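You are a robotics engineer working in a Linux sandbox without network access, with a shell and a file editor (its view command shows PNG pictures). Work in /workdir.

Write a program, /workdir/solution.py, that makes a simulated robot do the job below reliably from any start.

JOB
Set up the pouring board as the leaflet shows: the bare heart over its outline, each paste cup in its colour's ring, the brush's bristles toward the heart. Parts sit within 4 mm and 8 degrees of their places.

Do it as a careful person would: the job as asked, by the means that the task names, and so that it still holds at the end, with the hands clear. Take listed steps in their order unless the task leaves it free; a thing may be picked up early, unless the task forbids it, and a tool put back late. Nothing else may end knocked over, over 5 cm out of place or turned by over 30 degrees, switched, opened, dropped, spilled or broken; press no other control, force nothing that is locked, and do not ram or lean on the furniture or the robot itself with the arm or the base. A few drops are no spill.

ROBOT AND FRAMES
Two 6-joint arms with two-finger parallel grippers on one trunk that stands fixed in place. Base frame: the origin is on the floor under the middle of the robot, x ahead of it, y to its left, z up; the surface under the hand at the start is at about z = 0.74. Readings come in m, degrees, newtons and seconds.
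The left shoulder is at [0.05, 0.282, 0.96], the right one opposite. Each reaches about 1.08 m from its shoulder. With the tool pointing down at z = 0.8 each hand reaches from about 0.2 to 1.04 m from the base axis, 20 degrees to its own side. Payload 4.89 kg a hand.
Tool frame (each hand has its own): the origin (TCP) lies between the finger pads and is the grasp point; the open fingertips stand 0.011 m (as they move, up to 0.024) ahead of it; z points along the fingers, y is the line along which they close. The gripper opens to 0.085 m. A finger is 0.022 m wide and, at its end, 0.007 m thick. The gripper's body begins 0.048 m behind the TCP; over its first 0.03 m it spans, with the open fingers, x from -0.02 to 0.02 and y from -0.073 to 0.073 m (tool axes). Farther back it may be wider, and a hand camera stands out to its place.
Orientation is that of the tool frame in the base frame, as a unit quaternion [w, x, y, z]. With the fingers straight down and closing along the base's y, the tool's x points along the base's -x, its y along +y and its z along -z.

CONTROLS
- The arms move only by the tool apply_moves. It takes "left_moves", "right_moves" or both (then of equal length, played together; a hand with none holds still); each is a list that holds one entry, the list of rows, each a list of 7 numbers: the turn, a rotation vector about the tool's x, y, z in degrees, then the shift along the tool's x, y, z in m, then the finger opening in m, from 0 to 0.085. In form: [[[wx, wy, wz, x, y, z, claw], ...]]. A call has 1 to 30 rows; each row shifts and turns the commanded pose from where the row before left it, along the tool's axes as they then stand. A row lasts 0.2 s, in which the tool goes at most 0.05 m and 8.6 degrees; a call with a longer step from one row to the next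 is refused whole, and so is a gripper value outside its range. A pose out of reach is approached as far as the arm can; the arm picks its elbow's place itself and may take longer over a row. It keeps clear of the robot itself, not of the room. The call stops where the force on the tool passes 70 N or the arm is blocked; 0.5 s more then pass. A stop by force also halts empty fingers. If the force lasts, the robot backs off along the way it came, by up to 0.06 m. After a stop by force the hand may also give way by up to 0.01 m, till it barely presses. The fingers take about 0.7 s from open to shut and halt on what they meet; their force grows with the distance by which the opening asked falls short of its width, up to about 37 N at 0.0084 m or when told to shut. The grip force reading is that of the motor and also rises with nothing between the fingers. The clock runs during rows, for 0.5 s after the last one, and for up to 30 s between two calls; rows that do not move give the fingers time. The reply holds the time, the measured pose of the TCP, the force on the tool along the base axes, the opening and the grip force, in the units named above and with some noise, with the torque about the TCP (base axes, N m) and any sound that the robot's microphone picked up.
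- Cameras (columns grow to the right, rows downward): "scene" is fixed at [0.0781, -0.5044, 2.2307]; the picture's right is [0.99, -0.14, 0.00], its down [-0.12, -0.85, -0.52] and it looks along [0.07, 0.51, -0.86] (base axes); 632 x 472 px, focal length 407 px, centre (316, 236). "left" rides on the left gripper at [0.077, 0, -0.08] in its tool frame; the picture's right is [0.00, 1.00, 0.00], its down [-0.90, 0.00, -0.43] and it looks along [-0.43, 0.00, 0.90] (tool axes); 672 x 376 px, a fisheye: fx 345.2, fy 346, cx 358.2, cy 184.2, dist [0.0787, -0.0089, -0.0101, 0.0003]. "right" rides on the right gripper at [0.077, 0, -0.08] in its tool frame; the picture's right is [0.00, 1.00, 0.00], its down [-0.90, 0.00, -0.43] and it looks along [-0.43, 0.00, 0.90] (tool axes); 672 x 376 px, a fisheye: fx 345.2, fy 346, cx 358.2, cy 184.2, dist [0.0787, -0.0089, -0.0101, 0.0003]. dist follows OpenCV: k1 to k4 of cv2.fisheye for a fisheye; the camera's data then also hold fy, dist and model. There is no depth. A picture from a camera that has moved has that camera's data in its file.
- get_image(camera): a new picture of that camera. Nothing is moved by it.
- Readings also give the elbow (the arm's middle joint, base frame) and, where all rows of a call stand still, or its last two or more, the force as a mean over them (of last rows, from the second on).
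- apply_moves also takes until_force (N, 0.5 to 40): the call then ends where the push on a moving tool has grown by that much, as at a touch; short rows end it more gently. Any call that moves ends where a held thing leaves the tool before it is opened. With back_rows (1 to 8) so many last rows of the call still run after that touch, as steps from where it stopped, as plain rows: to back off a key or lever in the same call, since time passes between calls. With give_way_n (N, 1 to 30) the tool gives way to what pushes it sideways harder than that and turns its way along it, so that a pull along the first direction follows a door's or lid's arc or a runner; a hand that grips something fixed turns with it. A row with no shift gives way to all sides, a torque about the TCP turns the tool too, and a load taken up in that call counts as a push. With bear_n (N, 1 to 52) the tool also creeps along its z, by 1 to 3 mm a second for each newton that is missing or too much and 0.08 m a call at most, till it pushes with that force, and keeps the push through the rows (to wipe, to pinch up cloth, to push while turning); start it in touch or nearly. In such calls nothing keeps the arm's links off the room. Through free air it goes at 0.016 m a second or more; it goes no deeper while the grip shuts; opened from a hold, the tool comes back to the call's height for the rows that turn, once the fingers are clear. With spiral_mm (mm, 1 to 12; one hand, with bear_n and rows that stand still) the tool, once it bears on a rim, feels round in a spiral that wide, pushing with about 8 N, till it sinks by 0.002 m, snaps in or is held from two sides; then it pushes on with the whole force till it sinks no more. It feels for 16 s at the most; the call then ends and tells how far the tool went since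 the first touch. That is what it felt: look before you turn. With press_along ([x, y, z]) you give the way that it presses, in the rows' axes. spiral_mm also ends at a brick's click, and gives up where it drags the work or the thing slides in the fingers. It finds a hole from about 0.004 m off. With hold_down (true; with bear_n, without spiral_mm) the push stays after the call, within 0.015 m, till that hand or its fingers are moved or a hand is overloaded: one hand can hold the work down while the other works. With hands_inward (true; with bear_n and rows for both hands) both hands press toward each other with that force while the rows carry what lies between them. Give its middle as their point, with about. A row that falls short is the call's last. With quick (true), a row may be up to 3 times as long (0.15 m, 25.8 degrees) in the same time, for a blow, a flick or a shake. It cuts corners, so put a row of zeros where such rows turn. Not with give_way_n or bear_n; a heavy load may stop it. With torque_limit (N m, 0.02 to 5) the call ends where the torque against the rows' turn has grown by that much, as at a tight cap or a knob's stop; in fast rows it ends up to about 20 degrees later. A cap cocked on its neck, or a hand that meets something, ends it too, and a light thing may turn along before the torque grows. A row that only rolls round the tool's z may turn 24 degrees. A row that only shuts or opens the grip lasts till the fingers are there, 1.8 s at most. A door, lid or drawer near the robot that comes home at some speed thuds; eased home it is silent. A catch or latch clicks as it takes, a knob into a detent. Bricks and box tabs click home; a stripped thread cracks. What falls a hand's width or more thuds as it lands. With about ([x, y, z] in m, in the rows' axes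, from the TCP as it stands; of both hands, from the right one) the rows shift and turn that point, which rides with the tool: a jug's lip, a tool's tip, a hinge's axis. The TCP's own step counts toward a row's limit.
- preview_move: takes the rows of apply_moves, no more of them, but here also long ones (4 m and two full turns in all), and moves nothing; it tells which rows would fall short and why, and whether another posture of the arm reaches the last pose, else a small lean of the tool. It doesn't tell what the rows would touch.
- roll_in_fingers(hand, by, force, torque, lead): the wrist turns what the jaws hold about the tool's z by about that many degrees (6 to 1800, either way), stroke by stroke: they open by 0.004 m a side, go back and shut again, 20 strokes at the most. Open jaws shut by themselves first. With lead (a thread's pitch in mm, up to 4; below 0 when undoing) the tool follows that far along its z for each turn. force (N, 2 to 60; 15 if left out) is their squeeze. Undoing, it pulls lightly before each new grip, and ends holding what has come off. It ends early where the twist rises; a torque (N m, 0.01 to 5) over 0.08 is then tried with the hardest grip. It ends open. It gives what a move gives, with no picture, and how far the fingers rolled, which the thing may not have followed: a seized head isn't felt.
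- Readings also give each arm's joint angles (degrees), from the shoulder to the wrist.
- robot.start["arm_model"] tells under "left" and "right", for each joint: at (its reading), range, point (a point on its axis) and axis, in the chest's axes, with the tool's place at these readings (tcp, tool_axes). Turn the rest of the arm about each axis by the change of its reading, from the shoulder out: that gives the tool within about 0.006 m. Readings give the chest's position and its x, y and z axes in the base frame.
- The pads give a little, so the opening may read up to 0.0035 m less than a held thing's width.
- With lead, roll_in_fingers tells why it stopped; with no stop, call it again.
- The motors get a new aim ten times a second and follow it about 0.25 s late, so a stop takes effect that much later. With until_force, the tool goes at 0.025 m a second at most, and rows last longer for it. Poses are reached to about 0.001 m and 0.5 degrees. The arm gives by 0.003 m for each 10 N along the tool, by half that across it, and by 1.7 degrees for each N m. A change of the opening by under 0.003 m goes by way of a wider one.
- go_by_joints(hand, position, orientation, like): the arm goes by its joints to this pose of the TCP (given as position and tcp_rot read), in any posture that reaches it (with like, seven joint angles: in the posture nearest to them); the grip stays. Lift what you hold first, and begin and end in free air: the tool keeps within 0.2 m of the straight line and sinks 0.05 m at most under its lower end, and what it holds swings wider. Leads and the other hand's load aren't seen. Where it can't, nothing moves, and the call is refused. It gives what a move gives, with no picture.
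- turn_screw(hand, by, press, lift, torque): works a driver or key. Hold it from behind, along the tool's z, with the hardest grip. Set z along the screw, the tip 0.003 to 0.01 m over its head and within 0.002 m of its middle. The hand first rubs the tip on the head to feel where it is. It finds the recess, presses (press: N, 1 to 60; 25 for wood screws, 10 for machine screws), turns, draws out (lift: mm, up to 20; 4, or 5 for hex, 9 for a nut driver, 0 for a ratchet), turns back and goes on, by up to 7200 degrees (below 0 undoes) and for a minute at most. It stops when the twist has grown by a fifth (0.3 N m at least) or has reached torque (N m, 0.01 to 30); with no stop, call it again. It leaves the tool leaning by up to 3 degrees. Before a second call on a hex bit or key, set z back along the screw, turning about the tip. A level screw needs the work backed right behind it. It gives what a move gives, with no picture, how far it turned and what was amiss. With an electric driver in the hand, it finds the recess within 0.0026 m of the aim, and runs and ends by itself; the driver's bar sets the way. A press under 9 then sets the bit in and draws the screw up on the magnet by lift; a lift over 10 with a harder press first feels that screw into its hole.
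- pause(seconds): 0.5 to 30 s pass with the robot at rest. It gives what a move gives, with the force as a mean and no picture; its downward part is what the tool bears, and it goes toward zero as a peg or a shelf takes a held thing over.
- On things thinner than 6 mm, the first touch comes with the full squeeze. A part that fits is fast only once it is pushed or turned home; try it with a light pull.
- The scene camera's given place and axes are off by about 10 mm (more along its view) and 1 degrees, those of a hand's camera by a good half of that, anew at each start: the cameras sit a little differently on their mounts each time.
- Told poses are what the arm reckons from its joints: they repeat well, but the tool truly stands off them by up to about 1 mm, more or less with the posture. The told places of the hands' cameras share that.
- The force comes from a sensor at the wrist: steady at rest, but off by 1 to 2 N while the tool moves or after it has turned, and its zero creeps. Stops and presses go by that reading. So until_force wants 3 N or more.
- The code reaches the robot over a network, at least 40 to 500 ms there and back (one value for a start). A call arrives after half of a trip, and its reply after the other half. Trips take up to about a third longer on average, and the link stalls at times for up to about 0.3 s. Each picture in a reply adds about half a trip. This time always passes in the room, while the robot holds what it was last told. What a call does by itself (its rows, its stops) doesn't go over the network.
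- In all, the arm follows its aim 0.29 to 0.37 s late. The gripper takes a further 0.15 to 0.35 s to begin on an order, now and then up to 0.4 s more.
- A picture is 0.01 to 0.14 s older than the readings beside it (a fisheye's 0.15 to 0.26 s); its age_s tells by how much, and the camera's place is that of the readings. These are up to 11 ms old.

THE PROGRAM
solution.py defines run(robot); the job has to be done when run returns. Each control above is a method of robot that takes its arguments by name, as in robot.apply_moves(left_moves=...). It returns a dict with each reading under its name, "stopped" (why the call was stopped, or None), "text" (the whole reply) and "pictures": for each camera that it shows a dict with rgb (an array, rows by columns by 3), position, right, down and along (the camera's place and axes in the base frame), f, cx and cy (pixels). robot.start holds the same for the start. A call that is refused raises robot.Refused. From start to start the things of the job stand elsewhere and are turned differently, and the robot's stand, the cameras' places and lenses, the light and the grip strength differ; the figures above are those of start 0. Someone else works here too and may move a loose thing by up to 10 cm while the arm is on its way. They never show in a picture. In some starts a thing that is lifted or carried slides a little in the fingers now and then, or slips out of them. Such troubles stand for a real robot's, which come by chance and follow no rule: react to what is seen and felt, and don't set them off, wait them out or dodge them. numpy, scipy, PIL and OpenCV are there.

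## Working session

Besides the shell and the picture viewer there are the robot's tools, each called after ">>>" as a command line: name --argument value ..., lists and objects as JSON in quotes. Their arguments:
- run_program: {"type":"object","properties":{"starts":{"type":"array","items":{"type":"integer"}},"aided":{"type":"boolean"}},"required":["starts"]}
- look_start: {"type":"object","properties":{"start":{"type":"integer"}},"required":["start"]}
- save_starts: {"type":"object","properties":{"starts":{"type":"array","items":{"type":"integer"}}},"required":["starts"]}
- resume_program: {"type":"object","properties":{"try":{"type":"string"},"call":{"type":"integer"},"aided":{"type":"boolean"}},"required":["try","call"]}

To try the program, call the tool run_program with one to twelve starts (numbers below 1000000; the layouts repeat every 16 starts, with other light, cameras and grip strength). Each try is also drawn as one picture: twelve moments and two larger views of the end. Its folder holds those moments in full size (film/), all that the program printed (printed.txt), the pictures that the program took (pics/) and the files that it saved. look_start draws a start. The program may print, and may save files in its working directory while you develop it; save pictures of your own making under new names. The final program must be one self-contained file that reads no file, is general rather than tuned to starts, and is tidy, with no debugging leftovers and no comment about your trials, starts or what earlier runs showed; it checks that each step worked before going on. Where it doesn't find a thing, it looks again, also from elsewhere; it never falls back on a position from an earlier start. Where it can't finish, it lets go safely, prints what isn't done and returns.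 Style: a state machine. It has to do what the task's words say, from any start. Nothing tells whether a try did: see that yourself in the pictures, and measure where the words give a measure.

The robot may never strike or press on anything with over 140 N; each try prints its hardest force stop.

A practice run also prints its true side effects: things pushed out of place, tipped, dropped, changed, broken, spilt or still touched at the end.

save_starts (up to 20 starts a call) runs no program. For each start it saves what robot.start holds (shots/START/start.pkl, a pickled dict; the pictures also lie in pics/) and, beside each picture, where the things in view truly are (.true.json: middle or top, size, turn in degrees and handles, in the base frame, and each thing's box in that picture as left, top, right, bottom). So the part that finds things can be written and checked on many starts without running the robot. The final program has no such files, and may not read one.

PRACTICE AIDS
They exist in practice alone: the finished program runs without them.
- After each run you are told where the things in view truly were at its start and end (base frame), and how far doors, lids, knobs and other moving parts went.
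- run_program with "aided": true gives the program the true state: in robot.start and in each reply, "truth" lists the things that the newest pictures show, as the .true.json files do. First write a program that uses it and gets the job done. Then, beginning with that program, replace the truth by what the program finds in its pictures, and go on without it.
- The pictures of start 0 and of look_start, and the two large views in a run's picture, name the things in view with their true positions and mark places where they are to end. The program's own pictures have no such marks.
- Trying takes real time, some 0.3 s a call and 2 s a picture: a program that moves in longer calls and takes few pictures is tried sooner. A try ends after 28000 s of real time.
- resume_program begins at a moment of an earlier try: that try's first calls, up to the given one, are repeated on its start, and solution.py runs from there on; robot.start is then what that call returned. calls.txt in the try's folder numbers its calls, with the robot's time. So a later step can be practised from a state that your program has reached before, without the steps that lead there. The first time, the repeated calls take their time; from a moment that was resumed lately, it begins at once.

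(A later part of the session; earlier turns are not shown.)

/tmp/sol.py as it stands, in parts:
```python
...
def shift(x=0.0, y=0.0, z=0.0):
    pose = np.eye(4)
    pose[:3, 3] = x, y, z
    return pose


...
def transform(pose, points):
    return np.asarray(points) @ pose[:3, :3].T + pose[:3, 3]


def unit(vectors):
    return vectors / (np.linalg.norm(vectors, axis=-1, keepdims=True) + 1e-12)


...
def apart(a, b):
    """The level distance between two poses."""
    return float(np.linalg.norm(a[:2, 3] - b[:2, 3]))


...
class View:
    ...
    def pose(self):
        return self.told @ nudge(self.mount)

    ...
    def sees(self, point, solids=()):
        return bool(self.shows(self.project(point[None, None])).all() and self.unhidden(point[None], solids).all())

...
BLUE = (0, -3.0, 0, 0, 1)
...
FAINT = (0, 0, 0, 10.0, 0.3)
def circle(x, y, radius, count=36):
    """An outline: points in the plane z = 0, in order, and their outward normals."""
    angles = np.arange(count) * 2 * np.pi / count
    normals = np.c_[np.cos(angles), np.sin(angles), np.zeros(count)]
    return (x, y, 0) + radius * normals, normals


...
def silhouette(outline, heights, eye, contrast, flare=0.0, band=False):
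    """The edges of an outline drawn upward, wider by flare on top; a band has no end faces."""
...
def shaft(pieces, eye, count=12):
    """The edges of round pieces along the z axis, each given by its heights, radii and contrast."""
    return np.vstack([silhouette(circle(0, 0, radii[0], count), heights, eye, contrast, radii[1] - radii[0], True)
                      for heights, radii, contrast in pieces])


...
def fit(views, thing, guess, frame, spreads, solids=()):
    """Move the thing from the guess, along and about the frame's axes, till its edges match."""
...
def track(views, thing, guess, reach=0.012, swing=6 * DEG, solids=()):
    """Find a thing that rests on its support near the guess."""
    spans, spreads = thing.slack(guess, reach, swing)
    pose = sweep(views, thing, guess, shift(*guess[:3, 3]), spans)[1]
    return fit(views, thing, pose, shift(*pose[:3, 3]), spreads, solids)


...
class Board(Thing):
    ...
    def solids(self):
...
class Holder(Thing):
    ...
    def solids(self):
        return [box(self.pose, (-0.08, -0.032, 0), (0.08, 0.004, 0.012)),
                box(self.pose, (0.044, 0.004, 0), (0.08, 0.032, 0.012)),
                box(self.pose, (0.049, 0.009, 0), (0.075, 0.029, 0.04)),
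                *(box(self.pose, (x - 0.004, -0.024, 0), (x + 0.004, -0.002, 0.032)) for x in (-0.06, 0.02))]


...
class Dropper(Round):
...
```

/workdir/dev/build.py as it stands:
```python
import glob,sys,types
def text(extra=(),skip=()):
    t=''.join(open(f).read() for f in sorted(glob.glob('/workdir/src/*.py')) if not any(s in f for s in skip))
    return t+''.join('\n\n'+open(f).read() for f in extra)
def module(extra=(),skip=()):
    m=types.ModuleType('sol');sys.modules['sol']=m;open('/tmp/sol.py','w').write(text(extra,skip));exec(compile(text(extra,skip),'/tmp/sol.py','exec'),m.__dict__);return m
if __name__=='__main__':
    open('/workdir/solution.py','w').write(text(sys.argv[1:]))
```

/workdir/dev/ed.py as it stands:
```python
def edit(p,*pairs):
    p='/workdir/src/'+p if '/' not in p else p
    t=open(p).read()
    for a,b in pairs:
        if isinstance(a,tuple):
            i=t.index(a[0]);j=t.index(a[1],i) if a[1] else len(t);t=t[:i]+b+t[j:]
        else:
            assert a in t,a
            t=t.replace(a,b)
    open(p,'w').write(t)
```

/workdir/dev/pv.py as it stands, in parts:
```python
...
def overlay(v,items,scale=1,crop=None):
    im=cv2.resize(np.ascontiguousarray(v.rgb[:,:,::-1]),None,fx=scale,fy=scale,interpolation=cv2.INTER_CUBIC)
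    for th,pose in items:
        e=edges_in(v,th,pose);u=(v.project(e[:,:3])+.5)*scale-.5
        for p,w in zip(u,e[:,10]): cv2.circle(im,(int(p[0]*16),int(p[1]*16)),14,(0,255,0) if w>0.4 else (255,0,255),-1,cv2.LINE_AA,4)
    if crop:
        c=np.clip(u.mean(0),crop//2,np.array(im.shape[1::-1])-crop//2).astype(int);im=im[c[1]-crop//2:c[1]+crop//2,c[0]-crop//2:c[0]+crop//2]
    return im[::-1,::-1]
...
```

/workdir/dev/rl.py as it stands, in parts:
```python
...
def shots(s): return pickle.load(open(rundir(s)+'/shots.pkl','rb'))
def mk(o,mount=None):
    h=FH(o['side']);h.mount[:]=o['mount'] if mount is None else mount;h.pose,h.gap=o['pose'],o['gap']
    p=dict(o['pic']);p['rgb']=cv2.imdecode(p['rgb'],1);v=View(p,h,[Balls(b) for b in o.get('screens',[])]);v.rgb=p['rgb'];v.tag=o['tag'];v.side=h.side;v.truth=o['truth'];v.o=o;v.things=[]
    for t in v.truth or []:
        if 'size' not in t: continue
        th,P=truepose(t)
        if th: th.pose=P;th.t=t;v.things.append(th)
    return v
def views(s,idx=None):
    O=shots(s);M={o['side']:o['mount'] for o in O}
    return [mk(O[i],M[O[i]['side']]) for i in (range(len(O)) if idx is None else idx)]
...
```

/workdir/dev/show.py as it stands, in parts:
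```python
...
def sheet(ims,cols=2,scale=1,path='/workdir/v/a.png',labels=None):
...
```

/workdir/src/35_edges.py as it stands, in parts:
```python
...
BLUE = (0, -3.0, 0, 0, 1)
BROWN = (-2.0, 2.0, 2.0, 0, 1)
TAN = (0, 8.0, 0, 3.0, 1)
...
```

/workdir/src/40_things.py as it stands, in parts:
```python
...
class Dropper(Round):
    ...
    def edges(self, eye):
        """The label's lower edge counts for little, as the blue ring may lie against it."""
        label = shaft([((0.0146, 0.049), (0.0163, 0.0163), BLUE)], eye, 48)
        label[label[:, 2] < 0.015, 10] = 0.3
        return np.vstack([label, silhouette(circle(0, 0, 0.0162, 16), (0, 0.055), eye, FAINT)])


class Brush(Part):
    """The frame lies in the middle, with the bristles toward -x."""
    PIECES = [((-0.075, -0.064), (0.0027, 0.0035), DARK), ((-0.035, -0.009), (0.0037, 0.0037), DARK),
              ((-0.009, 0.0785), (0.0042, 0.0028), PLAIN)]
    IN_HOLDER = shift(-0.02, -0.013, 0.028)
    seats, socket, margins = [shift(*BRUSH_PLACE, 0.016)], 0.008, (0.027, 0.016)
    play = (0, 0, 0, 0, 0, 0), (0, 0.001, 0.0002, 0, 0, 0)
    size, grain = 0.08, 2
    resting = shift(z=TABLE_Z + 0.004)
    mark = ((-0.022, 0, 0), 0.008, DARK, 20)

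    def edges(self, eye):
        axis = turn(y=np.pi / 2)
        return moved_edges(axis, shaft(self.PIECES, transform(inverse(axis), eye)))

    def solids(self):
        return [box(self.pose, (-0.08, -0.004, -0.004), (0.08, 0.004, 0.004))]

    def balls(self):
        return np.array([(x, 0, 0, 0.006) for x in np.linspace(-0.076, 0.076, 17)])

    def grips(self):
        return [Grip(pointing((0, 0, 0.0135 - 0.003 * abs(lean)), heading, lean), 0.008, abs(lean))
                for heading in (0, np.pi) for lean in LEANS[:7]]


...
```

View /workdir/v/a.png

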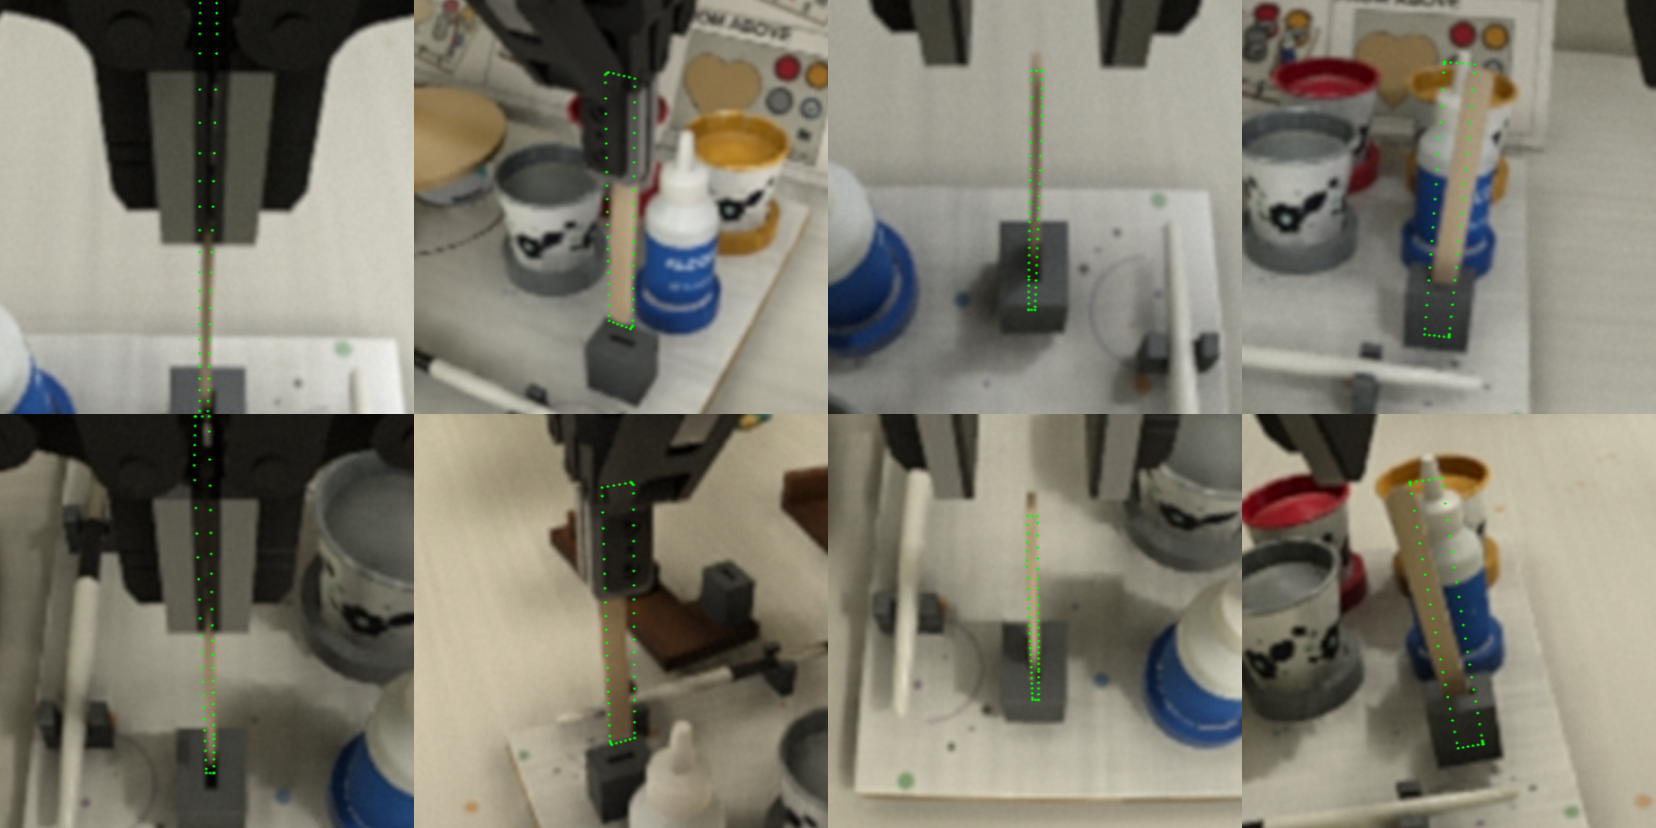

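```bash
cd /workdir/dev; cat > d3.py <<'EOF'
from rl import *
ims=[];lab=[]
for s,i in [(43,65),(53,60),(59,60),(59,61),(59,62),(62,74),(58,79),(63,65)]:
    v=views(s,[i])[0];t=[t for t in v.things if t.name=='dropper'][0];sol=[x for u in v.things if u is not t for x in u.solids()]
    x=track([v],t,t.pose,solids=sol);f=fit([v],t,t.pose,t.pose,(.01,.01,0,0,0,0),sol);print(s,i,v.tag,x.support,(x.pose-t.pose)[:2,3]*1000,f.support)
    ims.append(overlay(v,[(t,f.pose)],3,400))
sheet(ims,4,1)
EOF
python d3.py
```

```text
43 65 check dropper 0.4364936363820728 [10.478 -7.728] 0.5049597741260703
53 60 check dropper 0.5393508997910218 [-7.446  9.99 ] 0.5674162023652148
59 60 check dropper 0.47695284260185017 [ 7.631 -8.338] 0.5406642846919666
59 61 check dropper 0.551173026857591 [-1.722 -0.764] 0.5393169562274892
59 62 check dropper 0.5827789256299576 [-1.629 -0.507] 0.5848869745302024
62 74 inspect  0.603968773967286 [ 0.904 -0.38 ] 0.6039687675706481
58 79 inspect  0.7699051063616691 [ 0.185 -0.257] 0.7699050935126929
63 65 check dropper 0.6632579800804572 [-1.221  0.768] 0.6632579863471433
```

View /workdir/v/a.png

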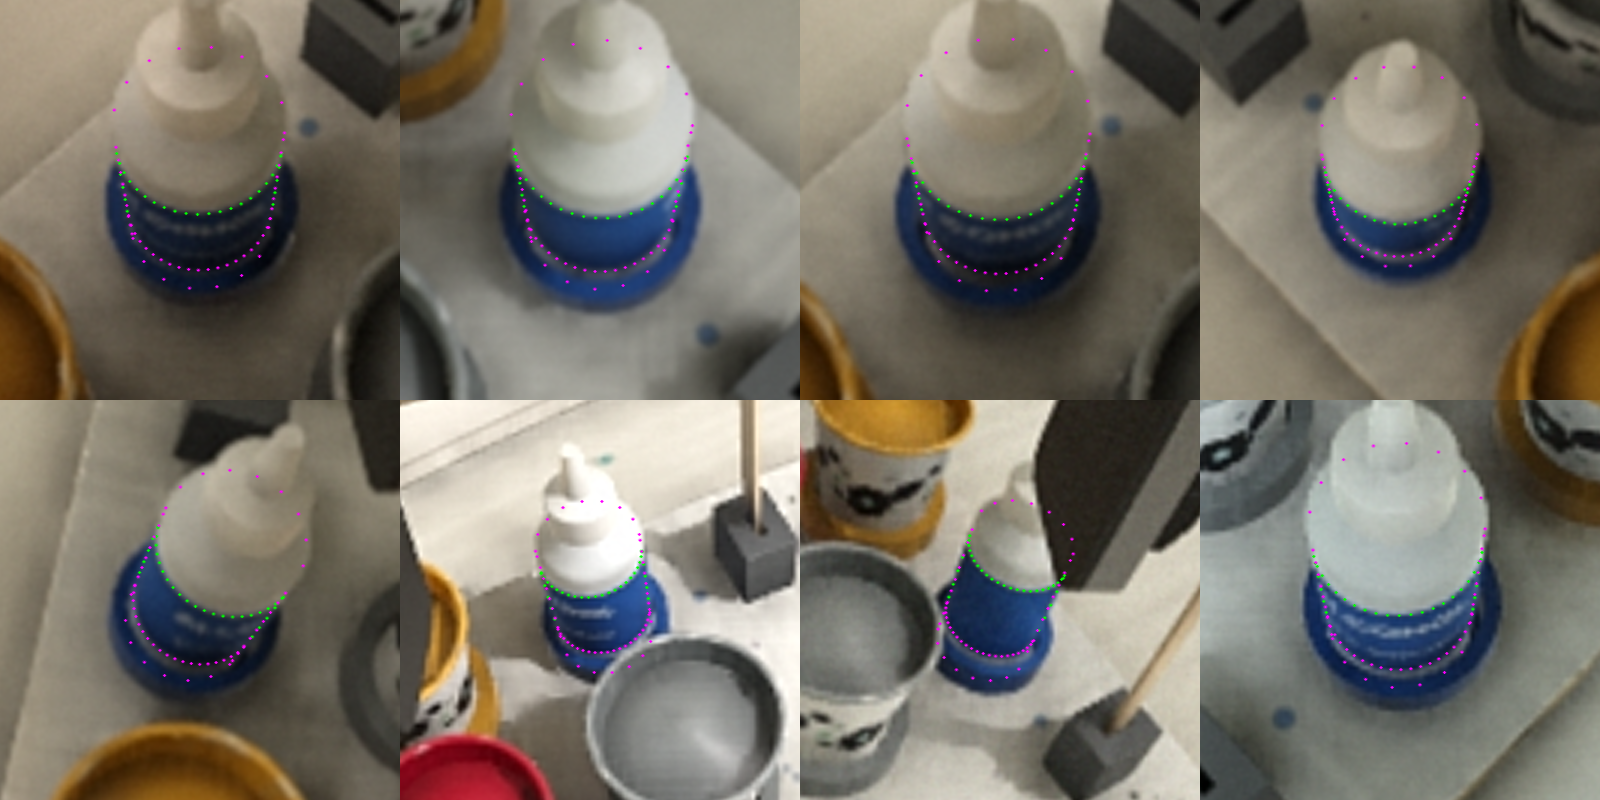

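```bash
cd /workdir/dev; cat > d4.py <<'EOF'
from rl import *
import os
rng=np.random.default_rng(0);S=[]
for d in sorted(glob.glob('/workdir/runs/01[234]*')):
    d=os.path.basename(d)
    if d=='012_start35': continue
    for i,o in enumerate(shots(d)):
        if not o['truth'] or not(o['tag'] in('approach dropper','check dropper','inspect ') or i<6): continue
        if not any(t['name']=='alcohol dropper' and t['tilt']<5 for t in o['truth']): continue
        v=mk(o,o['mount'] if i>6 else {x['side']:x['mount'] for x in shots(d)}[o['side']]) ;t=[t for t in v.things if t.name=='dropper'][0]
        if not v.sees(transform(t.pose,(0,0,.04))): continue
        v.truth=None;v.o=None;v.rgb=None
        S.append((d[-2:],i,v,t,[s for u in v.things if u is not t for s in u.solids()],rng.normal(0,0.0015,2),rng.uniform(0.02,0.06)*unit(np.r_[rng.normal(0,1,2),0])))
print(len(S))
def mkd(up,low,side,neck):
    def e(self,eye):
        label = shaft([((0.0146, 0.049), (0.0163, 0.0163), BLUE)], eye, 48)
        top=label[:,2]>0.0485
        label[~top,10]=side;label[label[:, 2] < 0.015, 10] = low;label[top,6:9]=up
        E=[label]
        if neck==0: E+=[silhouette(circle(0, 0, 0.0162, 16), (0, 0.055), eye, FAINT)]
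        if neck==1: E+=[shaft([((0,0.055),(0.0162,0.0162),FAINT)],eye,16)[:0]]
        if neck==2: E+=[silhouette(circle(0, 0, 0.0105, 16), (0.066, 0.078), eye, FAINT)]
        return np.vstack(E)
    return e
for args in [((0,-3,0),1,1,0),((0,-3,0),.3,1,0),((-2,-2,0),.3,1,0),((-2,-2,0),.1,.5,0),((-2,-2,0),.1,.5,1),((-2,-2,0),.3,.5,2),((-1,-2.5,0),.15,.5,2),((-1,-2.5,0),.15,.5,0)]:
    Dropper.edges=mkd(*args);R=[]
    for d,i,v,t,sol,n,far in S:
        s=track([v],t,shift(*n,0)@t.pose,solids=sol);f=track([v],t,shift(*far)@t.pose,solids=sol)
        if s.seen>0.3: R.append((t.pose[2,3]>0.75,s.support,apart(s.pose,t.pose)*1000,f.support*(f.seen>0.3)*(apart(f.pose,t.pose)>0.006)))
    R=np.array(R);print(args)
    for k in (0,1):
        p=R[R[:,0]==k];print('   ',k,len(p),'pos',np.percentile(p[:,1],[0,5,20,50]),'err',np.percentile(p[:,2],[50,90,98,100]),'neg',np.percentile(p[:,3],[50,90,98,100]))
EOF
python d4.py
```

```text
179
((0, -3, 0), 1, 1, 0)
    0 123 pos [0.109 0.32  0.727 0.809] err [1.001 2.222 3.242 5.352] neg [0.045 0.142 0.283 0.343]
    1 55 pos [0.403 0.422 0.5   0.618] err [ 1.144  7.385 11.215 12.429] neg [0.117 0.262 0.447 0.496]
((0, -3, 0), 0.3, 1, 0)
    0 124 pos [0.126 0.281 0.663 0.749] err [ 0.857  2.286  4.307 13.866] neg [0.062 0.174 0.26  0.305]
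    1 55 pos [0.475 0.506 0.559 0.604] err [ 1.053  2.037  9.909 11.3  ] neg [0.12  0.304 0.352 0.56 ]
((-2, -2, 0), 0.3, 1, 0)
    0 123 pos [0.18  0.474 0.731 0.802] err [ 0.913  2.213  6.903 16.19 ] neg [0.083 0.217 0.338 0.422]
    1 55 pos [0.47  0.559 0.617 0.68 ] err [ 1.016  1.986  2.432 10.461] neg [0.153 0.341 0.566 0.623]
((-2, -2, 0), 0.1, 0.5, 0)
    0 121 pos [0.274 0.594 0.728 0.795] err [0.893 2.308 3.4   9.473] neg [0.115 0.273 0.408 0.497]
    1 55 pos [0.649 0.665 0.69  0.747] err [1.012 1.835 2.24  2.478] neg [0.178 0.374 0.681 0.711]
((-2, -2, 0), 0.1, 0.5, 1)
    0 119 pos [0.15  0.521 0.704 0.797] err [0.874 2.219 4.411 8.801] neg [0.044 0.255 0.397 0.472]
    1 55 pos [0.644 0.672 0.715 0.77 ] err [1.036 1.851 2.207 2.462] neg [0.126 0.338 0.654 0.832]
((-2, -2, 0), 0.3, 0.5, 2)
    0 119 pos [0.155 0.529 0.731 0.807] err [0.909 1.951 2.478 3.635] neg [0.075 0.19  0.362 0.442]
    1 55 pos [0.615 0.636 0.695 0.746] err [0.992 1.791 2.351 2.377] neg [0.125 0.356 0.567 0.614]
((-1, -2.5, 0), 0.15, 0.5, 2)
    0 120 pos [0.09  0.42  0.689 0.758] err [0.883 2.179 2.769 4.793] neg [0.065 0.181 0.311 0.459]
    1 55 pos [0.629 0.644 0.666 0.715] err [1.063 1.855 2.242 2.433] neg [0.116 0.375 0.461 0.682]
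((-1, -2.5, 0), 0.15, 0.5, 0)
    0 123 pos [0.199 0.433 0.697 0.766] err [ 0.89   2.344  3.04  15.103] neg [0.087 0.209 0.318 0.357]
    1 55 pos [0.614 0.635 0.658 0.704] err [1.041 1.889 2.177 2.494] neg [0.156 0.366 0.672 0.72 ]
```

```bash
cd /workdir && python - <<'EOF'
import sys;sys.path.insert(0,'dev')
from ed import edit
edit('35_edges.py',('BROWN = (','DEEP_BLUE = (-2.0, -2.0, 0, 0, 1)\nBROWN = ('))
edit('40_things.py',(('''        """The label's lower edge counts''','class Brush'),'''        """The label's upper edge counts most, as the blue ring may lie against the rest of it."""
        label = shaft([((0.0146, 0.049), (0.0163, 0.0163), DEEP_BLUE)], eye, 48)
        lower = label[:, 2] < 0.0485
        label[lower, 6:] = BLUE
        label[lower, 10] = np.where(label[lower, 2] < 0.015, 0.3, 0.5)
        return np.vstack([label, silhouette(circle(0, 0, 0.0105, 16), (0.066, 0.078), eye, FAINT)])


'''))
EOF
python dev/build.py dev/spy.py; grep -B4 -A3 "left the tool\|slipped" runs/01[1-4]*/log.txt | grep -v "approach\|^--" | cut -c1-210 | sed 's/runs\///; s/\/log.txt//; s/the commanded pose is now the measured one//'
```

```text
012_start33-search c268 v61 t596 cpu0 2 views
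012_start33-plan c268 v61 t596 cpu1 red paste cup left lean 0,0 cost 0.5  from [ 0.56  -0.239  0.74 ]
012_start33-  grasp c280 v64 t627 cpu0 gap 0.054
012_start33:   STOP stopped in row 14 (left hand): the held thing left the tool;  
012_start33:!! carry c282 v64 Trouble('the left arm fell short (stopped in row 14 (left hand): the held thing left the tool; )') err [ 0.1 -0.5  0.5] tilt 
012_start33-recover c284 v64 t637 cpu0 
012_start33-search c293 v67 t663 cpu1 3 views
012_start33-plan c293 v67 t663 cpu1 red paste cup left lean 0,0 cost 0.5  from [ 0.662 -0.136  0.74 ]
013_start40-  check c283 v67 t553 cpu0 err [-0.5  0.4 -0. ] tilt 0.0/18 yaw -0.1 seat True off 2.2 0.80/0.94/2.2mm/0.1 B[-0.4  0.2]
013_start40-plan c283 v67 t553 cpu0 stir stick left lean 3,0 cost 0.2  from [0.521 0.324 0.752]
013_start40-  grasp c294 v70 t569 cpu0 gap 0.0
013_start40:!! carry c294 v70 Trouble('the stir stick has slipped out of the fingers') err [-1.3  2.  -0. ] tilt 1.4/2 yaw 0.2
013_start40-recover c296 v70 t573 cpu0 
013_start40-search c301 v72 t582 cpu25 2 views
013_start40-plan c301 v72 t582 cpu0 stir stick left lean 5,0 cost 0.3  from [0.522 0.322 0.752]
013_start42-search c41 v16 t91 cpu15 16 views
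013_start42-plan c41 v16 t91 cpu2 riser cup 1 left lean 0,0 cost 0.1  from [ 0.533 -0.028  0.74 ]
013_start42-  grasp c52 v19 t133 cpu0 gap 0.0458
013_start42:   STOP stopped in row 1 (left hand): the held thing left the tool;  
013_start42:!! carry c55 v19 Trouble('the left arm fell short (stopped in row 1 (left hand): the held thing left the tool; )') err [-0.4  0.4  0. ] tilt 0.
013_start42-recover c57 v19 t142 cpu0 
013_start42-search c62 v21 t153 cpu1 2 views
013_start42-plan c62 v21 t153 cpu2 riser cup 1 left lean 0,0 cost 0.1  from [0.559 0.163 0.74 ]
014_start58-  check c191 v46 t437 cpu0 err [ 0.7 -0.6  0.5] tilt 0.0/0 seat True off 0.5 B[0.2 0.5] 0.97/0.94/0.5mm/0.0
014_start58-plan c191 v46 t437 cpu1 gold paste cup right lean 0,0 cost 0.3  from [ 0.582 -0.338  0.74 ]
014_start58-  grasp c204 v49 t469 cpu0 gap 0.054
014_start58:   STOP stopped in row 11 (right hand): the held thing left the tool;  
014_start58:!! carry c206 v49 Trouble('the right arm fell short (stopped in row 11 (right hand): the held thing left the tool; )') err [-0.4 -1.   0.5] til
014_start58-recover c208 v49 t478 cpu0 
014_start58-search c213 v51 t487 cpu1 2 views
014_start58-plan c213 v51 t487 cpu2 gold paste cup right lean 0,0 cost 0.2  from [ 0.642 -0.195  0.74 ]
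```

>>> run_program --starts '[64,65,66,67,68,70,71,72]' --aided true

```text
start 64: the program ran to its end; ended at 681 s after 333 calls; force stops 0; side effects: none; picture: runs/015_start64/film.png
truly, at the start (base frame, m): pouring board middle [0.618, 0.189, 0.761], turned 170.0 degrees; small riser cup middle [0.731, -0.075, 0.76], turned 154.0 degrees; small riser cup middle [0.674, -0.172, 0.76], turned -7.0 degrees; small riser cup middle [0.435, -0.028, 0.76], turned 86.0 degrees; small riser cup middle [0.865, -0.105, 0.76], turned -49.0 degrees; bare plywood heart middle [0.77, 0.491, 0.775], turned -90.0 degrees; red paste cup middle [0.845, -0.227, 0.768], turned 6.0 degrees; gold paste cup middle [0.465, -0.223, 0.768], turned -94.0 degrees; silver paste cup middle [0.601, -0.165, 0.768], turned 91.0 degrees; alcohol dropper middle [0.774, -0.221, 0.789], turned 43.0 degrees; dabbing brush middle [0.573, 0.488, 0.768], turned -69.0 degrees; upright stir stick middle [0.632, 0.421, 0.809], turned -69.0 degrees; purple heart paperweight middle [0.623, -0.405, 0.748], turned -80.0 degrees; pendant box middle [0.745, -0.405, 0.748], turned -97.0 degrees; brush holder middle [0.592, 0.474, 0.76], turned -69.0 degrees; pink mailer left inner wall middle [0.645, -0.499, 0.741], turned to -0.0 degrees (shut 90.0, open 0.0)
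truly, at the end (base frame, m): pouring board middle [0.618, 0.189, 0.761], turned 170.0 degrees; small riser cup middle [0.73, 0.132, 0.774], turned 160.0 degrees; small riser cup middle [0.667, 0.211, 0.774], turned 12.0 degrees; small riser cup middle [0.644, 0.148, 0.774], turned 91.0 degrees; small riser cup middle [0.729, 0.201, 0.774], turned -30.0 degrees; bare plywood heart middle [0.695, 0.189, 0.797], turned 170.0 degrees; red paste cup middle [0.544, 0.126, 0.782], turned 42.0 degrees; gold paste cup middle [0.475, 0.138, 0.782], turned -59.0 degrees; silver paste cup middle [0.557, 0.197, 0.782], turned 126.0 degrees; alcohol dropper middle [0.489, 0.209, 0.803], turned 78.0 degrees; dabbing brush middle [0.569, 0.297, 0.77], turned 170.0 degrees; upright stir stick middle [0.497, 0.266, 0.811], turned -9.0 degrees; pink mailer left front ear middle [0.566, -0.573, 0.741], turned to -0.0 degrees (shut 90.0, open 0.0); brush holder middle [0.592, 0.474, 0.76], turned -69.0 degrees; pink mailer front wall middle [0.565, -0.68, 0.741], turned to 0.0 degrees (shut 90.0, open 0.0); pink mailer left wall top middle [0.645, -0.53, 0.741], turned to -0.0 degrees (shut 90.0, open 0.0)
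truly, parts that move: pink mailer left inner wall turns from 90 (shut) to 0 (open) degrees: -0 at the start, -0 to -0 on the way, -0 at the end; pink mailer left front ear turns from 90 (shut) to 0 (open) degrees: -0 at the start, -0 to -0 on the way, -0 at the end; pink mailer front wall turns from 90 (shut) to 0 (open) degrees: 0 at the start, 0 to 0 on the way, 0 at the end; pink mailer left wall top turns from 90 (shut) to 0 (open) degrees: -0 at the start, -0 to -0 on the way, -0 at the end; pink mailer left lid wing turns from 90 (shut) to 0 (open) degrees: 0 at the start, 0 to 0 on the way, 0 at the end
The pouring board is set up.

start 65: the program ran to its end; ended at 734 s after 378 calls; force stops 0; side effects: none; picture: runs/015_start65/film.png
truly, at the start (base frame, m): pouring board middle [0.775, 0.11, 0.761], turned -90.0 degrees; small riser cup middle [0.558, 0.041, 0.76], turned -86.0 degrees; small riser cup middle [0.619, -0.219, 0.76], turned -65.0 degrees; small riser cup middle [0.862, -0.254, 0.76], turned -49.0 degrees; small riser cup middle [0.668, -0.107, 0.76], turned -81.0 degrees; bare plywood heart middle [0.814, 0.426, 0.775], turned -88.0 degrees; red paste cup middle [0.538, -0.189, 0.768], turned -180.0 degrees; gold paste cup middle [0.732, -0.273, 0.768], turned 87.0 degrees; silver paste cup middle [0.802, -0.159, 0.768], turned 78.0 degrees; alcohol dropper middle [1.013, -0.27, 0.789], turned 156.0 degrees; dabbing brush middle [0.537, 0.3, 0.768], turned -56.0 degrees; upright stir stick middle [0.61, 0.247, 0.809], turned -56.0 degrees; brush holder middle [0.559, 0.29, 0.76], turned -56.0 degrees; purple heart paperweight middle [0.673, -0.455, 0.748], turned -80.0 degrees; pendant box middle [0.795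, -0.455, 0.748], turned -97.0 degrees; pink mailer left inner wall middle [0.695, -0.549, 0.741], turned to -0.0 degrees (shut 90.0, open 0.0)
truly, at the end (base frame, m): pouring board middle [0.775, 0.11, 0.761], turned -90.0 degrees; small riser cup middle [0.746, 0.154, 0.774], turned -75.0 degrees; small riser cup middle [0.744, 0.216, 0.774], turned -49.0 degrees; small riser cup middle [0.81, 0.229, 0.774], turned -50.0 degrees; small riser cup middle [0.813, 0.14, 0.774], turned -65.0 degrees; bare plywood heart middle [0.762, 0.184, 0.797], turned -89.0 degrees; red paste cup middle [0.85, 0.049, 0.782], turned -150.0 degrees; gold paste cup middle [0.85, -0.021, 0.782], turned 102.0 degrees; silver paste cup middle [0.778, 0.048, 0.782], turned 93.0 degrees; alcohol dropper middle [0.779, -0.022, 0.803], turned -174.0 degrees; dabbing brush middle [0.676, 0.042, 0.77], turned -90.0 degrees; upright stir stick middle [0.719, -0.021, 0.811], turned -90.0 degrees; pink mailer left front ear middle [0.616, -0.623, 0.741], turned to -0.0 degrees (shut 90.0, open 0.0); purple heart paperweight middle [0.673, -0.455, 0.748], turned -80.0 degrees; brush holder middle [0.559, 0.29, 0.76], turned -56.0 degrees; pink mailer left inner wall middle [0.695, -0.549, 0.741], turned to -0.0 degrees (shut 90.0, open 0.0)
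truly, parts that move: pink mailer left inner wall turns from 90 (shut) to 0 (open) degrees: -0 at the start, -0 to -0 on the way, -0 at the end; pink mailer left front ear turns from 90 (shut) to 0 (open) degrees: -0 at the start, -0 to -0 on the way, -0 at the end; pink mailer left wall top turns from 90 (shut) to 0 (open) degrees: -0 at the start, -0 to -0 on the way, -0 at the end; pink mailer left outer wall turns from 90 (shut) to 0 (open) degrees: -0 at the start, -0 to -0 on the way, -0 at the end; pink mailer left back ear turns from 90 (shut) to 0 (open) degrees: 0 at the start, 0 to 0 on the way, 0 at the end; pink mailer left lid wing turns from 90 (shut) to 0 (open) degrees: 0 at the start, 0 to 0 on the way, 0 at the end
APPROACH: the riser cup 2 is not where it was
The pouring board is set up.

start 66: the program ran to its end; ended at 667 s after 337 calls; force stops 0; side effects: none; picture: runs/015_start66/film.png
truly, at the start (base frame, m): pouring board middle [0.719, 0.214, 0.761], turned -88.0 degrees; small riser cup middle [0.553, 0.234, 0.76], turned 100.0 degrees; small riser cup middle [0.543, 0.142, 0.76], turned 24.0 degrees; small riser cup middle [0.676, -0.031, 0.76], turned 175.0 degrees; small riser cup middle [0.616, -0.164, 0.76], turned -24.0 degrees; bare plywood heart middle [0.797, 0.527, 0.775], turned -109.0 degrees; red paste cup middle [0.463, -0.165, 0.768], turned 127.0 degrees; gold paste cup middle [0.539, -0.048, 0.768], turned 15.0 degrees; silver paste cup middle [0.957, -0.149, 0.768], turned -123.0 degrees; alcohol dropper middle [0.788, -0.104, 0.789], turned 177.0 degrees; dabbing brush middle [0.509, 0.46, 0.768], turned -95.0 degrees; upright stir stick middle [0.532, 0.374, 0.809], turned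 -95.0 degrees; purple heart paperweight middle [0.623, -0.355, 0.748], turned -80.0 degrees; pendant box middle [0.745, -0.355, 0.748], turned -97.0 degrees; brush holder middle [0.519, 0.439, 0.76], turned -95.0 degrees; pink mailer left inner wall middle [0.645, -0.449, 0.741], turned to -0.0 degrees (shut 90.0, open 0.0)
truly, at the end (base frame, m): pouring board middle [0.719, 0.214, 0.761], turned -88.0 degrees; small riser cup middle [0.688, 0.258, 0.774], turned 103.0 degrees; small riser cup middle [0.686, 0.319, 0.774], turned 41.0 degrees; small riser cup middle [0.756, 0.247, 0.774], turned -168.0 degrees; small riser cup middle [0.751, 0.334, 0.774], turned 23.0 degrees; bare plywood heart middle [0.703, 0.288, 0.797], turned -87.0 degrees; red paste cup middle [0.796, 0.155, 0.782], turned 159.0 degrees; gold paste cup middle [0.799, 0.085, 0.782], turned 32.0 degrees; silver paste cup middle [0.725, 0.153, 0.782], turned -92.0 degrees; alcohol dropper middle [0.727, 0.083, 0.803], turned -166.0 degrees; dabbing brush middle [0.623, 0.141, 0.77], turned -88.0 degrees; upright stir stick middle [0.669, 0.078, 0.811], turned -88.0 degrees; brush holder middle [0.52, 0.439, 0.76], turned -95.0 degrees; pink mailer left front ear middle [0.566, -0.523, 0.741], turned to -0.0 degrees (shut 90.0, open 0.0); pink mailer front wall middle [0.565, -0.63, 0.741], turned to 0.0 degrees (shut 90.0, open 0.0); pink mailer left outer wall middle [0.645, -0.513, 0.741], turned to -0.0 degrees (shut 90.0, open 0.0)
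truly, parts that move: pink mailer left inner wall turns from 90 (shut) to 0 (open) degrees: -0 at the start, -0 to -0 on the way, -0 at the end; pink mailer left front ear turns from 90 (shut) to 0 (open) degrees: -0 at the start, -0 to -0 on the way, -0 at the end; pink mailer front wall turns from 90 (shut) to 0 (open) degrees: 0 at the start, 0 to 0 on the way, 0 at the end; pink mailer left outer wall turns from 90 (shut) to 0 (open) degrees: -0 at the start, -0 to -0 on the way, -0 at the end; pink mailer left wall top turns from 90 (shut) to 0 (open) degrees: -0 at the start, -0 to -0 on the way, -0 at the end
The pouring board is set up.

start 67: the program ran to its end; ended at 1070 s after 487 calls; force stops 0; side effects: none; picture: runs/015_start67/film.png
truly, at the start (base frame, m): pouring board middle [0.46, 0.214, 0.761], turned 164.0 degrees; small riser cup middle [0.512, -0.172, 0.76], turned 77.0 degrees; small riser cup middle [0.5, -0.017, 0.76], turned -79.0 degrees; small riser cup middle [0.903, -0.066, 0.76], turned 113.0 degrees; small riser cup middle [0.791, -0.059, 0.76], turned -142.0 degrees; bare plywood heart middle [0.664, 0.535, 0.775], turned -87.0 degrees; red paste cup middle [0.652, -0.016, 0.768], turned -108.0 degrees; gold paste cup middle [0.599, -0.119, 0.768], turned -167.0 degrees; silver paste cup middle [0.759, -0.148, 0.768], turned -69.0 degrees; alcohol dropper middle [0.683, -0.178, 0.789], turned -167.0 degrees; dabbing brush middle [0.506, 0.509, 0.768], turned -98.0 degrees; upright stir stick middle [0.525, 0.421, 0.809], turned -98.0 degrees; purple heart paperweight middle [0.523, -0.355, 0.748], turned -80.0 degrees; pendant box middle [0.645, -0.355, 0.748], turned -97.0 degrees; pink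 mailer left inner wall middle [0.545, -0.449, 0.741], turned to -0.0 degrees (shut 90.0, open 0.0); pink mailer left wall top middle [0.545, -0.48, 0.741], turned to -0.0 degrees (shut 90.0, open 0.0)
truly, at the end (base frame, m): pouring board middle [0.46, 0.214, 0.761], turned 164.0 degrees; small riser cup middle [0.481, 0.171, 0.774], turned 90.0 degrees; small riser cup middle [0.564, 0.147, 0.774], turned -65.0 degrees; small riser cup middle [0.511, 0.231, 0.774], turned 83.0 degrees; bare plywood heart middle [0.536, 0.207, 0.797], turned 164.0 degrees; red paste cup middle [0.379, 0.16, 0.782], turned -78.0 degrees; gold paste cup middle [0.312, 0.18, 0.782], turned -122.0 degrees; silver paste cup middle [0.4, 0.228, 0.782], turned -25.0 degrees; alcohol dropper middle [0.332, 0.248, 0.803], turned -123.0 degrees; dabbing brush middle [0.42, 0.328, 0.77], turned 164.0 degrees; upright stir stick middle [0.346, 0.304, 0.811], turned 164.0 degrees; pink mailer left front ear middle [0.466, -0.523, 0.741], turned to -0.0 degrees (shut 90.0, open 0.0); brush holder middle [0.516, 0.487, 0.76], turned -99.0 degrees; pink mailer front wall middle [0.465, -0.63, 0.741], turned to 0.0 degrees (shut 90.0, open 0.0); pink mailer left outer wall middle [0.545, -0.513, 0.741], turned to -0.0 degrees (shut 90.0, open 0.0); pink mailer left wall top middle [0.545, -0.48, 0.741], turned to -0.0 degrees (shut 90.0, open 0.0)
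truly, parts that move: pink mailer left inner wall turns from 90 (shut) to 0 (open) degrees: -0 at the start, -0 to -0 on the way, -0 at the end; pink mailer left wall top turns from 90 (shut) to 0 (open) degrees: -0 at the start, -0 to -0 on the way, -0 at the end; pink mailer left front ear turns from 90 (shut) to 0 (open) degrees: -0 at the start, -0 to -0 on the way, -0 at the end; pink mailer front wall turns from 90 (shut) to 0 (open) degrees: 0 at the start, 0 to 0 on the way, 0 at the end; pink mailer left outer wall turns from 90 (shut) to 0 (open) degrees: -0 at the start, -0 to -0 on the way, -0 at the end
AIM: the right arm fell short (out of reach)
AIM: the right arm fell short (out of reach)
AIM: the right arm fell short (out of reach)
The pouring board is set up.

start 68: the program ran to its end; ended at 751 s after 351 calls; force stops 0; side effects: none; picture: runs/015_start68/film.png
truly, at the start (base frame, m): pouring board middle [0.797, 0.061, 0.761], turned -87.0 degrees; small riser cup middle [0.623, -0.316, 0.76], turned 54.0 degrees; small riser cup middle [0.505, -0.125, 0.76], turned 128.0 degrees; small riser cup middle [1.059, -0.3, 0.76], turned -29.0 degrees; small riser cup middle [0.838, -0.242, 0.76], turned -105.0 degrees; bare plywood heart middle [0.823, 0.366, 0.775], turned -81.0 degrees; red paste cup middle [0.708, -0.2, 0.768], turned 176.0 degrees; gold paste cup middle [0.582, -0.034, 0.768], turned 143.0 degrees; silver paste cup middle [0.603, 0.154, 0.768], turned -67.0 degrees; alcohol dropper middle [0.705, -0.274, 0.789], turned 86.0 degrees; dabbing brush middle [0.535, 0.343, 0.768], turned -65.0 degrees; upright stir stick middle [0.6, 0.28, 0.809], turned -65.0 degrees; brush holder middle [0.555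, 0.33, 0.76], turned -65.0 degrees; purple heart paperweight middle [0.673, -0.505, 0.748], turned -80.0 degrees
truly, at the end (base frame, m): pouring board middle [0.797, 0.061, 0.761], turned -87.0 degrees; small riser cup middle [0.763, 0.166, 0.774], turned 132.0 degrees; small riser cup middle [0.764, 0.103, 0.774], turned 146.0 degrees; small riser cup middle [0.832, 0.095, 0.774], turned -87.0 degrees; bare plywood heart middle [0.779, 0.136, 0.797], turned -87.0 degrees; red paste cup middle [0.875, 0.004, 0.782], turned -166.0 degrees; gold paste cup middle [0.878, -0.067, 0.782], turned 130.0 degrees; silver paste cup middle [0.804, -0.001, 0.782], turned -79.0 degrees; alcohol dropper middle [0.809, -0.07, 0.803], turned 104.0 degrees; dabbing brush middle [0.704, -0.015, 0.77], turned -87.0 degrees; upright stir stick middle [0.75, -0.076, 0.811], turned -86.0 degrees; brush holder middle [0.555, 0.33, 0.76], turned -65.0 degrees; pink mailer left front ear middle [0.616, -0.673, 0.741], turned to -0.0 degrees (shut 90.0, open 0.0); purple heart paperweight middle [0.673, -0.505, 0.748], turned -80.0 degrees; pink mailer left inner wall middle [0.695, -0.599, 0.741], turned to -0.0 degrees (shut 90.0, open 0.0); puzzle piece middle [0.675, 0.665, 0.752], turned -71.0 degrees
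truly, parts that move: pink mailer left front ear turns from 90 (shut) to 0 (open) degrees: -0 at the start, -0 to -0 on the way, -0 at the end; pink mailer left inner wall turns from 90 (shut) to 0 (open) degrees: -0 at the start, -0 to -0 on the way, -0 at the end; pink mailer left wall top turns from 90 (shut) to 0 (open) degrees: -0 at the start, -0 to -0 on the way, -0 at the end; pink mailer left outer wall turns from 90 (shut) to 0 (open) degrees: -0 at the start, -0 to -0 on the way, -0 at the end; pink mailer left back ear turns from 90 (shut) to 0 (open) degrees: 0 at the start, 0 to 0 on the way, 0 at the end
The pouring board is set up.

start 70: the program ran to its end; ended at 691 s after 332 calls; force stops 0; side effects: none; picture: runs/015_start70/film.png
truly, at the start (base frame, m): pouring board middle [0.73, 0.109, 0.761], turned -91.0 degrees; small riser cup middle [0.53, 0.097, 0.76], turned -122.0 degrees; small riser cup middle [0.738, -0.213, 0.76], turned 13.0 degrees; small riser cup middle [0.823, -0.155, 0.76], turned -127.0 degrees; small riser cup middle [0.697, -0.123, 0.76], turned -141.0 degrees; bare plywood heart middle [0.752, 0.404, 0.775], turned -88.0 degrees; red paste cup middle [0.459, -0.071, 0.768], turned 131.0 degrees; gold paste cup middle [0.764, -0.302, 0.768], turned -125.0 degrees; silver paste cup middle [0.575, -0.156, 0.768], turned 83.0 degrees; alcohol dropper middle [0.919, -0.148, 0.789], turned -140.0 degrees; dabbing brush middle [0.531, 0.426, 0.768], turned -101.0 degrees; upright stir stick middle [0.547, 0.337, 0.809], turned -101.0 degrees; board rest middle [0.757, 0.405, 0.756], turned -96.0 degrees; pouring leaflet middle [0.979, 0.211, 0.873], turned -87.0 degrees; brush holder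 middle [0.54, 0.404, 0.76], turned -101.0 degrees; purple heart paperweight middle [0.623, -0.455, 0.748], turned -80.0 degrees
truly, at the end (base frame, m): pouring board middle [0.73, 0.109, 0.761], turned -91.0 degrees; small riser cup middle [0.701, 0.154, 0.774], turned -108.0 degrees; small riser cup middle [0.702, 0.217, 0.774], turned 13.0 degrees; small riser cup middle [0.767, 0.14, 0.774], turned -128.0 degrees; bare plywood heart middle [0.717, 0.186, 0.797], turned -91.0 degrees; red paste cup middle [0.803, 0.047, 0.782], turned 130.0 degrees; gold paste cup middle [0.805, -0.023, 0.782], turned -111.0 degrees; silver paste cup middle [0.733, 0.047, 0.782], turned 113.0 degrees; alcohol dropper middle [0.731, -0.023, 0.803], turned -96.0 degrees; dabbing brush middle [0.631, 0.04, 0.77], turned -91.0 degrees; upright stir stick middle [0.673, -0.024, 0.811], turned -90.0 degrees; brush holder middle [0.54, 0.404, 0.76], turned -101.0 degrees; pink mailer left front ear middle [0.566, -0.623, 0.741], turned to -0.0 degrees (shut 90.0, open 0.0); purple heart paperweight middle [0.623, -0.455, 0.748], turned -80.0 degrees; pink mailer left inner wall middle [0.645, -0.549, 0.741], turned to -0.0 degrees (shut 90.0, open 0.0); pink mailer left wall top middle [0.645, -0.58, 0.741], turned to -0.0 degrees (shut 90.0, open 0.0)
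truly, parts that move: pink mailer left front ear turns from 90 (shut) to 0 (open) degrees: -0 at the start, -0 to -0 on the way, -0 at the end; pink mailer left inner wall turns from 90 (shut) to 0 (open) degrees: -0 at the start, -0 to -0 on the way, -0 at the end; pink mailer left wall top turns from 90 (shut) to 0 (open) degrees: -0 at the start, -0 to -0 on the way, -0 at the end; pink mailer left outer wall turns from 90 (shut) to 0 (open) degrees: -0 at the start, -0 to -0 on the way, -0 at the end; pink mailer left back ear turns from 90 (shut) to 0 (open) degrees: 0 at the start, 0 to 0 on the way, 0 at the end
The pouring board is set up.

start 71: the program ran to its end; ended at 845 s after 336 calls; force stops 0; side effects: none; picture: runs/015_start71/film.png
truly, at the start (base frame, m): pouring board middle [0.753, 0.132, 0.761], turned 12.0 degrees; small riser cup middle [0.506, -0.134, 0.76], turned 50.0 degrees; small riser cup middle [0.664, -0.076, 0.76], turned 72.0 degrees; small riser cup middle [1.069, -0.183, 0.76], turned -46.0 degrees; small riser cup middle [0.843, -0.259, 0.76], turned 175.0 degrees; bare plywood heart middle [0.865, 0.44, 0.775], turned -85.0 degrees; red paste cup middle [0.714, -0.225, 0.768], turned 161.0 degrees; gold paste cup middle [0.931, -0.253, 0.768], turned -145.0 degrees; silver paste cup middle [0.892, -0.149, 0.768], turned -83.0 degrees; alcohol dropper middle [0.827, -0.129, 0.789], turned -77.0 degrees; dabbing brush middle [0.612, 0.419, 0.768], turned -110.0 degrees; upright stir stick middle [0.613, 0.329, 0.809], turned -110.0 degrees; brush holder middle [0.617, 0.396, 0.76], turned -110.0 degrees; purple heart paperweight middle [0.723, -0.455, 0.748], turned -80.0 degrees; board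 rest middle [0.87, 0.44, 0.756], turned -93.0 degrees
truly, at the end (base frame, m): pouring board middle [0.753, 0.132, 0.761], turned 12.0 degrees; small riser cup middle [0.629, 0.145, 0.774], turned 77.0 degrees; small riser cup middle [0.657, 0.081, 0.774], turned 85.0 degrees; small riser cup middle [0.715, 0.161, 0.774], turned 25.0 degrees; small riser cup middle [0.717, 0.094, 0.774], turned -157.0 degrees; bare plywood heart middle [0.682, 0.104, 0.797], turned 11.0 degrees; red paste cup middle [0.799, 0.218, 0.782], turned -172.0 degrees; gold paste cup middle [0.868, 0.233, 0.782], turned -148.0 degrees; silver paste cup middle [0.812, 0.147, 0.782], turned -56.0 degrees; alcohol dropper middle [0.882, 0.162, 0.803], turned -65.0 degrees; dabbing brush middle [0.841, 0.049, 0.77], turned 12.0 degrees; upright stir stick middle [0.896, 0.105, 0.811], turned -168.0 degrees; brush holder middle [0.617, 0.396, 0.76], turned -110.0 degrees; pink mailer left front ear middle [0.666, -0.623, 0.741], turned to -0.0 degrees (shut 90.0, open 0.0)
truly, parts that move: pink mailer left front ear turns from 90 (shut) to 0 (open) degrees: -0 at the start, -0 to -0 on the way, -0 at the end; pink mailer left inner wall turns from 90 (shut) to 0 (open) degrees: -0 at the start, -0 to -0 on the way, -0 at the end; pink mailer left back ear turns from 90 (shut) to 0 (open) degrees: 0 at the start, 0 to 0 on the way, 0 at the end; pink mailer left wall top turns from 90 (shut) to 0 (open) degrees: -0 at the start, -0 to -0 on the way, -0 at the end; pink mailer left outer wall turns from 90 (shut) to 0 (open) degrees: -0 at the start, -0 to -0 on the way, -0 at the end
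The pouring board is set up.

start 72: the program ran to its end; ended at 762 s after 386 calls; force stops 0; side effects: none; picture: runs/015_start72/film.png
truly, at the start (base frame, m): pouring board middle [0.706, 0.166, 0.761], turned -91.0 degrees; small riser cup middle [0.513, 0.176, 0.76], turned 166.0 degrees; small riser cup middle [0.508, -0.152, 0.76], turned -6.0 degrees; small riser cup middle [0.75, -0.076, 0.76], turned 89.0 degrees; small riser cup middle [0.704, -0.192, 0.76], turned -91.0 degrees; bare plywood heart middle [0.757, 0.484, 0.775], turned -83.0 degrees; red paste cup middle [0.787, -0.161, 0.768], turned 61.0 degrees; gold paste cup middle [0.596, -0.177, 0.768], turned -56.0 degrees; silver paste cup middle [0.512, 0.043, 0.768], turned 14.0 degrees; alcohol dropper middle [0.928, -0.116, 0.789], turned -67.0 degrees; dabbing brush middle [0.471, 0.395, 0.768], turned -76.0 degrees; upright stir stick middle [0.523, 0.321, 0.809], turned -76.0 degrees; purple heart paperweight middle [0.573, -0.405, 0.748], turned -80.0 degrees; brush holder middle [0.489, 0.379, 0.76], turned -76.0 degrees; pendant box middle [0.695, -0.405, 0.748], turned -97.0 degrees; pink mailer left inner wall middle [0.595, -0.499, 0.741], turned to -0.0 degrees (shut 90.0, open 0.0)
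truly, at the end (base frame, m): pouring board middle [0.706, 0.166, 0.761], turned -91.0 degrees; small riser cup middle [0.677, 0.211, 0.774], turned 165.0 degrees; small riser cup middle [0.679, 0.274, 0.774], turned 37.0 degrees; small riser cup middle [0.743, 0.198, 0.774], turned 118.0 degrees; small riser cup middle [0.746, 0.285, 0.774], turned -48.0 degrees; bare plywood heart middle [0.695, 0.241, 0.797], turned -91.0 degrees; red paste cup middle [0.78, 0.104, 0.782], turned 74.0 degrees; gold paste cup middle [0.779, 0.033, 0.782], turned -13.0 degrees; silver paste cup middle [0.709, 0.104, 0.782], turned 29.0 degrees; alcohol dropper middle [0.707, 0.034, 0.803], turned 6.0 degrees; dabbing brush middle [0.607, 0.1, 0.77], turned -91.0 degrees; upright stir stick middle [0.648, 0.037, 0.811], turned -91.0 degrees; pink mailer left front ear middle [0.516, -0.573, 0.741], turned to -0.0 degrees (shut 90.0, open 0.0); brush holder middle [0.488, 0.379, 0.76], turned -76.0 degrees; pink mailer left wall top middle [0.595, -0.53, 0.741], turned to -0.0 degrees (shut 90.0, open 0.0); pink mailer left inner wall middle [0.595, -0.499, 0.741], turned to -0.0 degrees (shut 90.0, open 0.0)
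truly, parts that move: pink mailer left inner wall turns from 90 (shut) to 0 (open) degrees: -0 at the start, -0 to -0 on the way, -0 at the end; pink mailer left front ear turns from 90 (shut) to 0 (open) degrees: -0 at the start, -0 to -0 on the way, -0 at the end; pink mailer left wall top turns from 90 (shut) to 0 (open) degrees: -0 at the start, -0 to -0 on the way, -0 at the end; pink mailer left outer wall turns from 90 (shut) to 0 (open) degrees: -0 at the start, -0 to -0 on the way, -0 at the end; pink mailer front wall turns from 90 (shut) to 0 (open) degrees: 0 at the start, 0 to 0 on the way, 0 at the end
APPROACH: the riser cup 3 is not where it was
CARRY: the left arm fell short (stopped in row 8 (left hand): the held thing left the tool; the commanded pose is now the measured one)
CARRY: the gold paste cup has slipped out of the fingers
The pouring board is set up.
```

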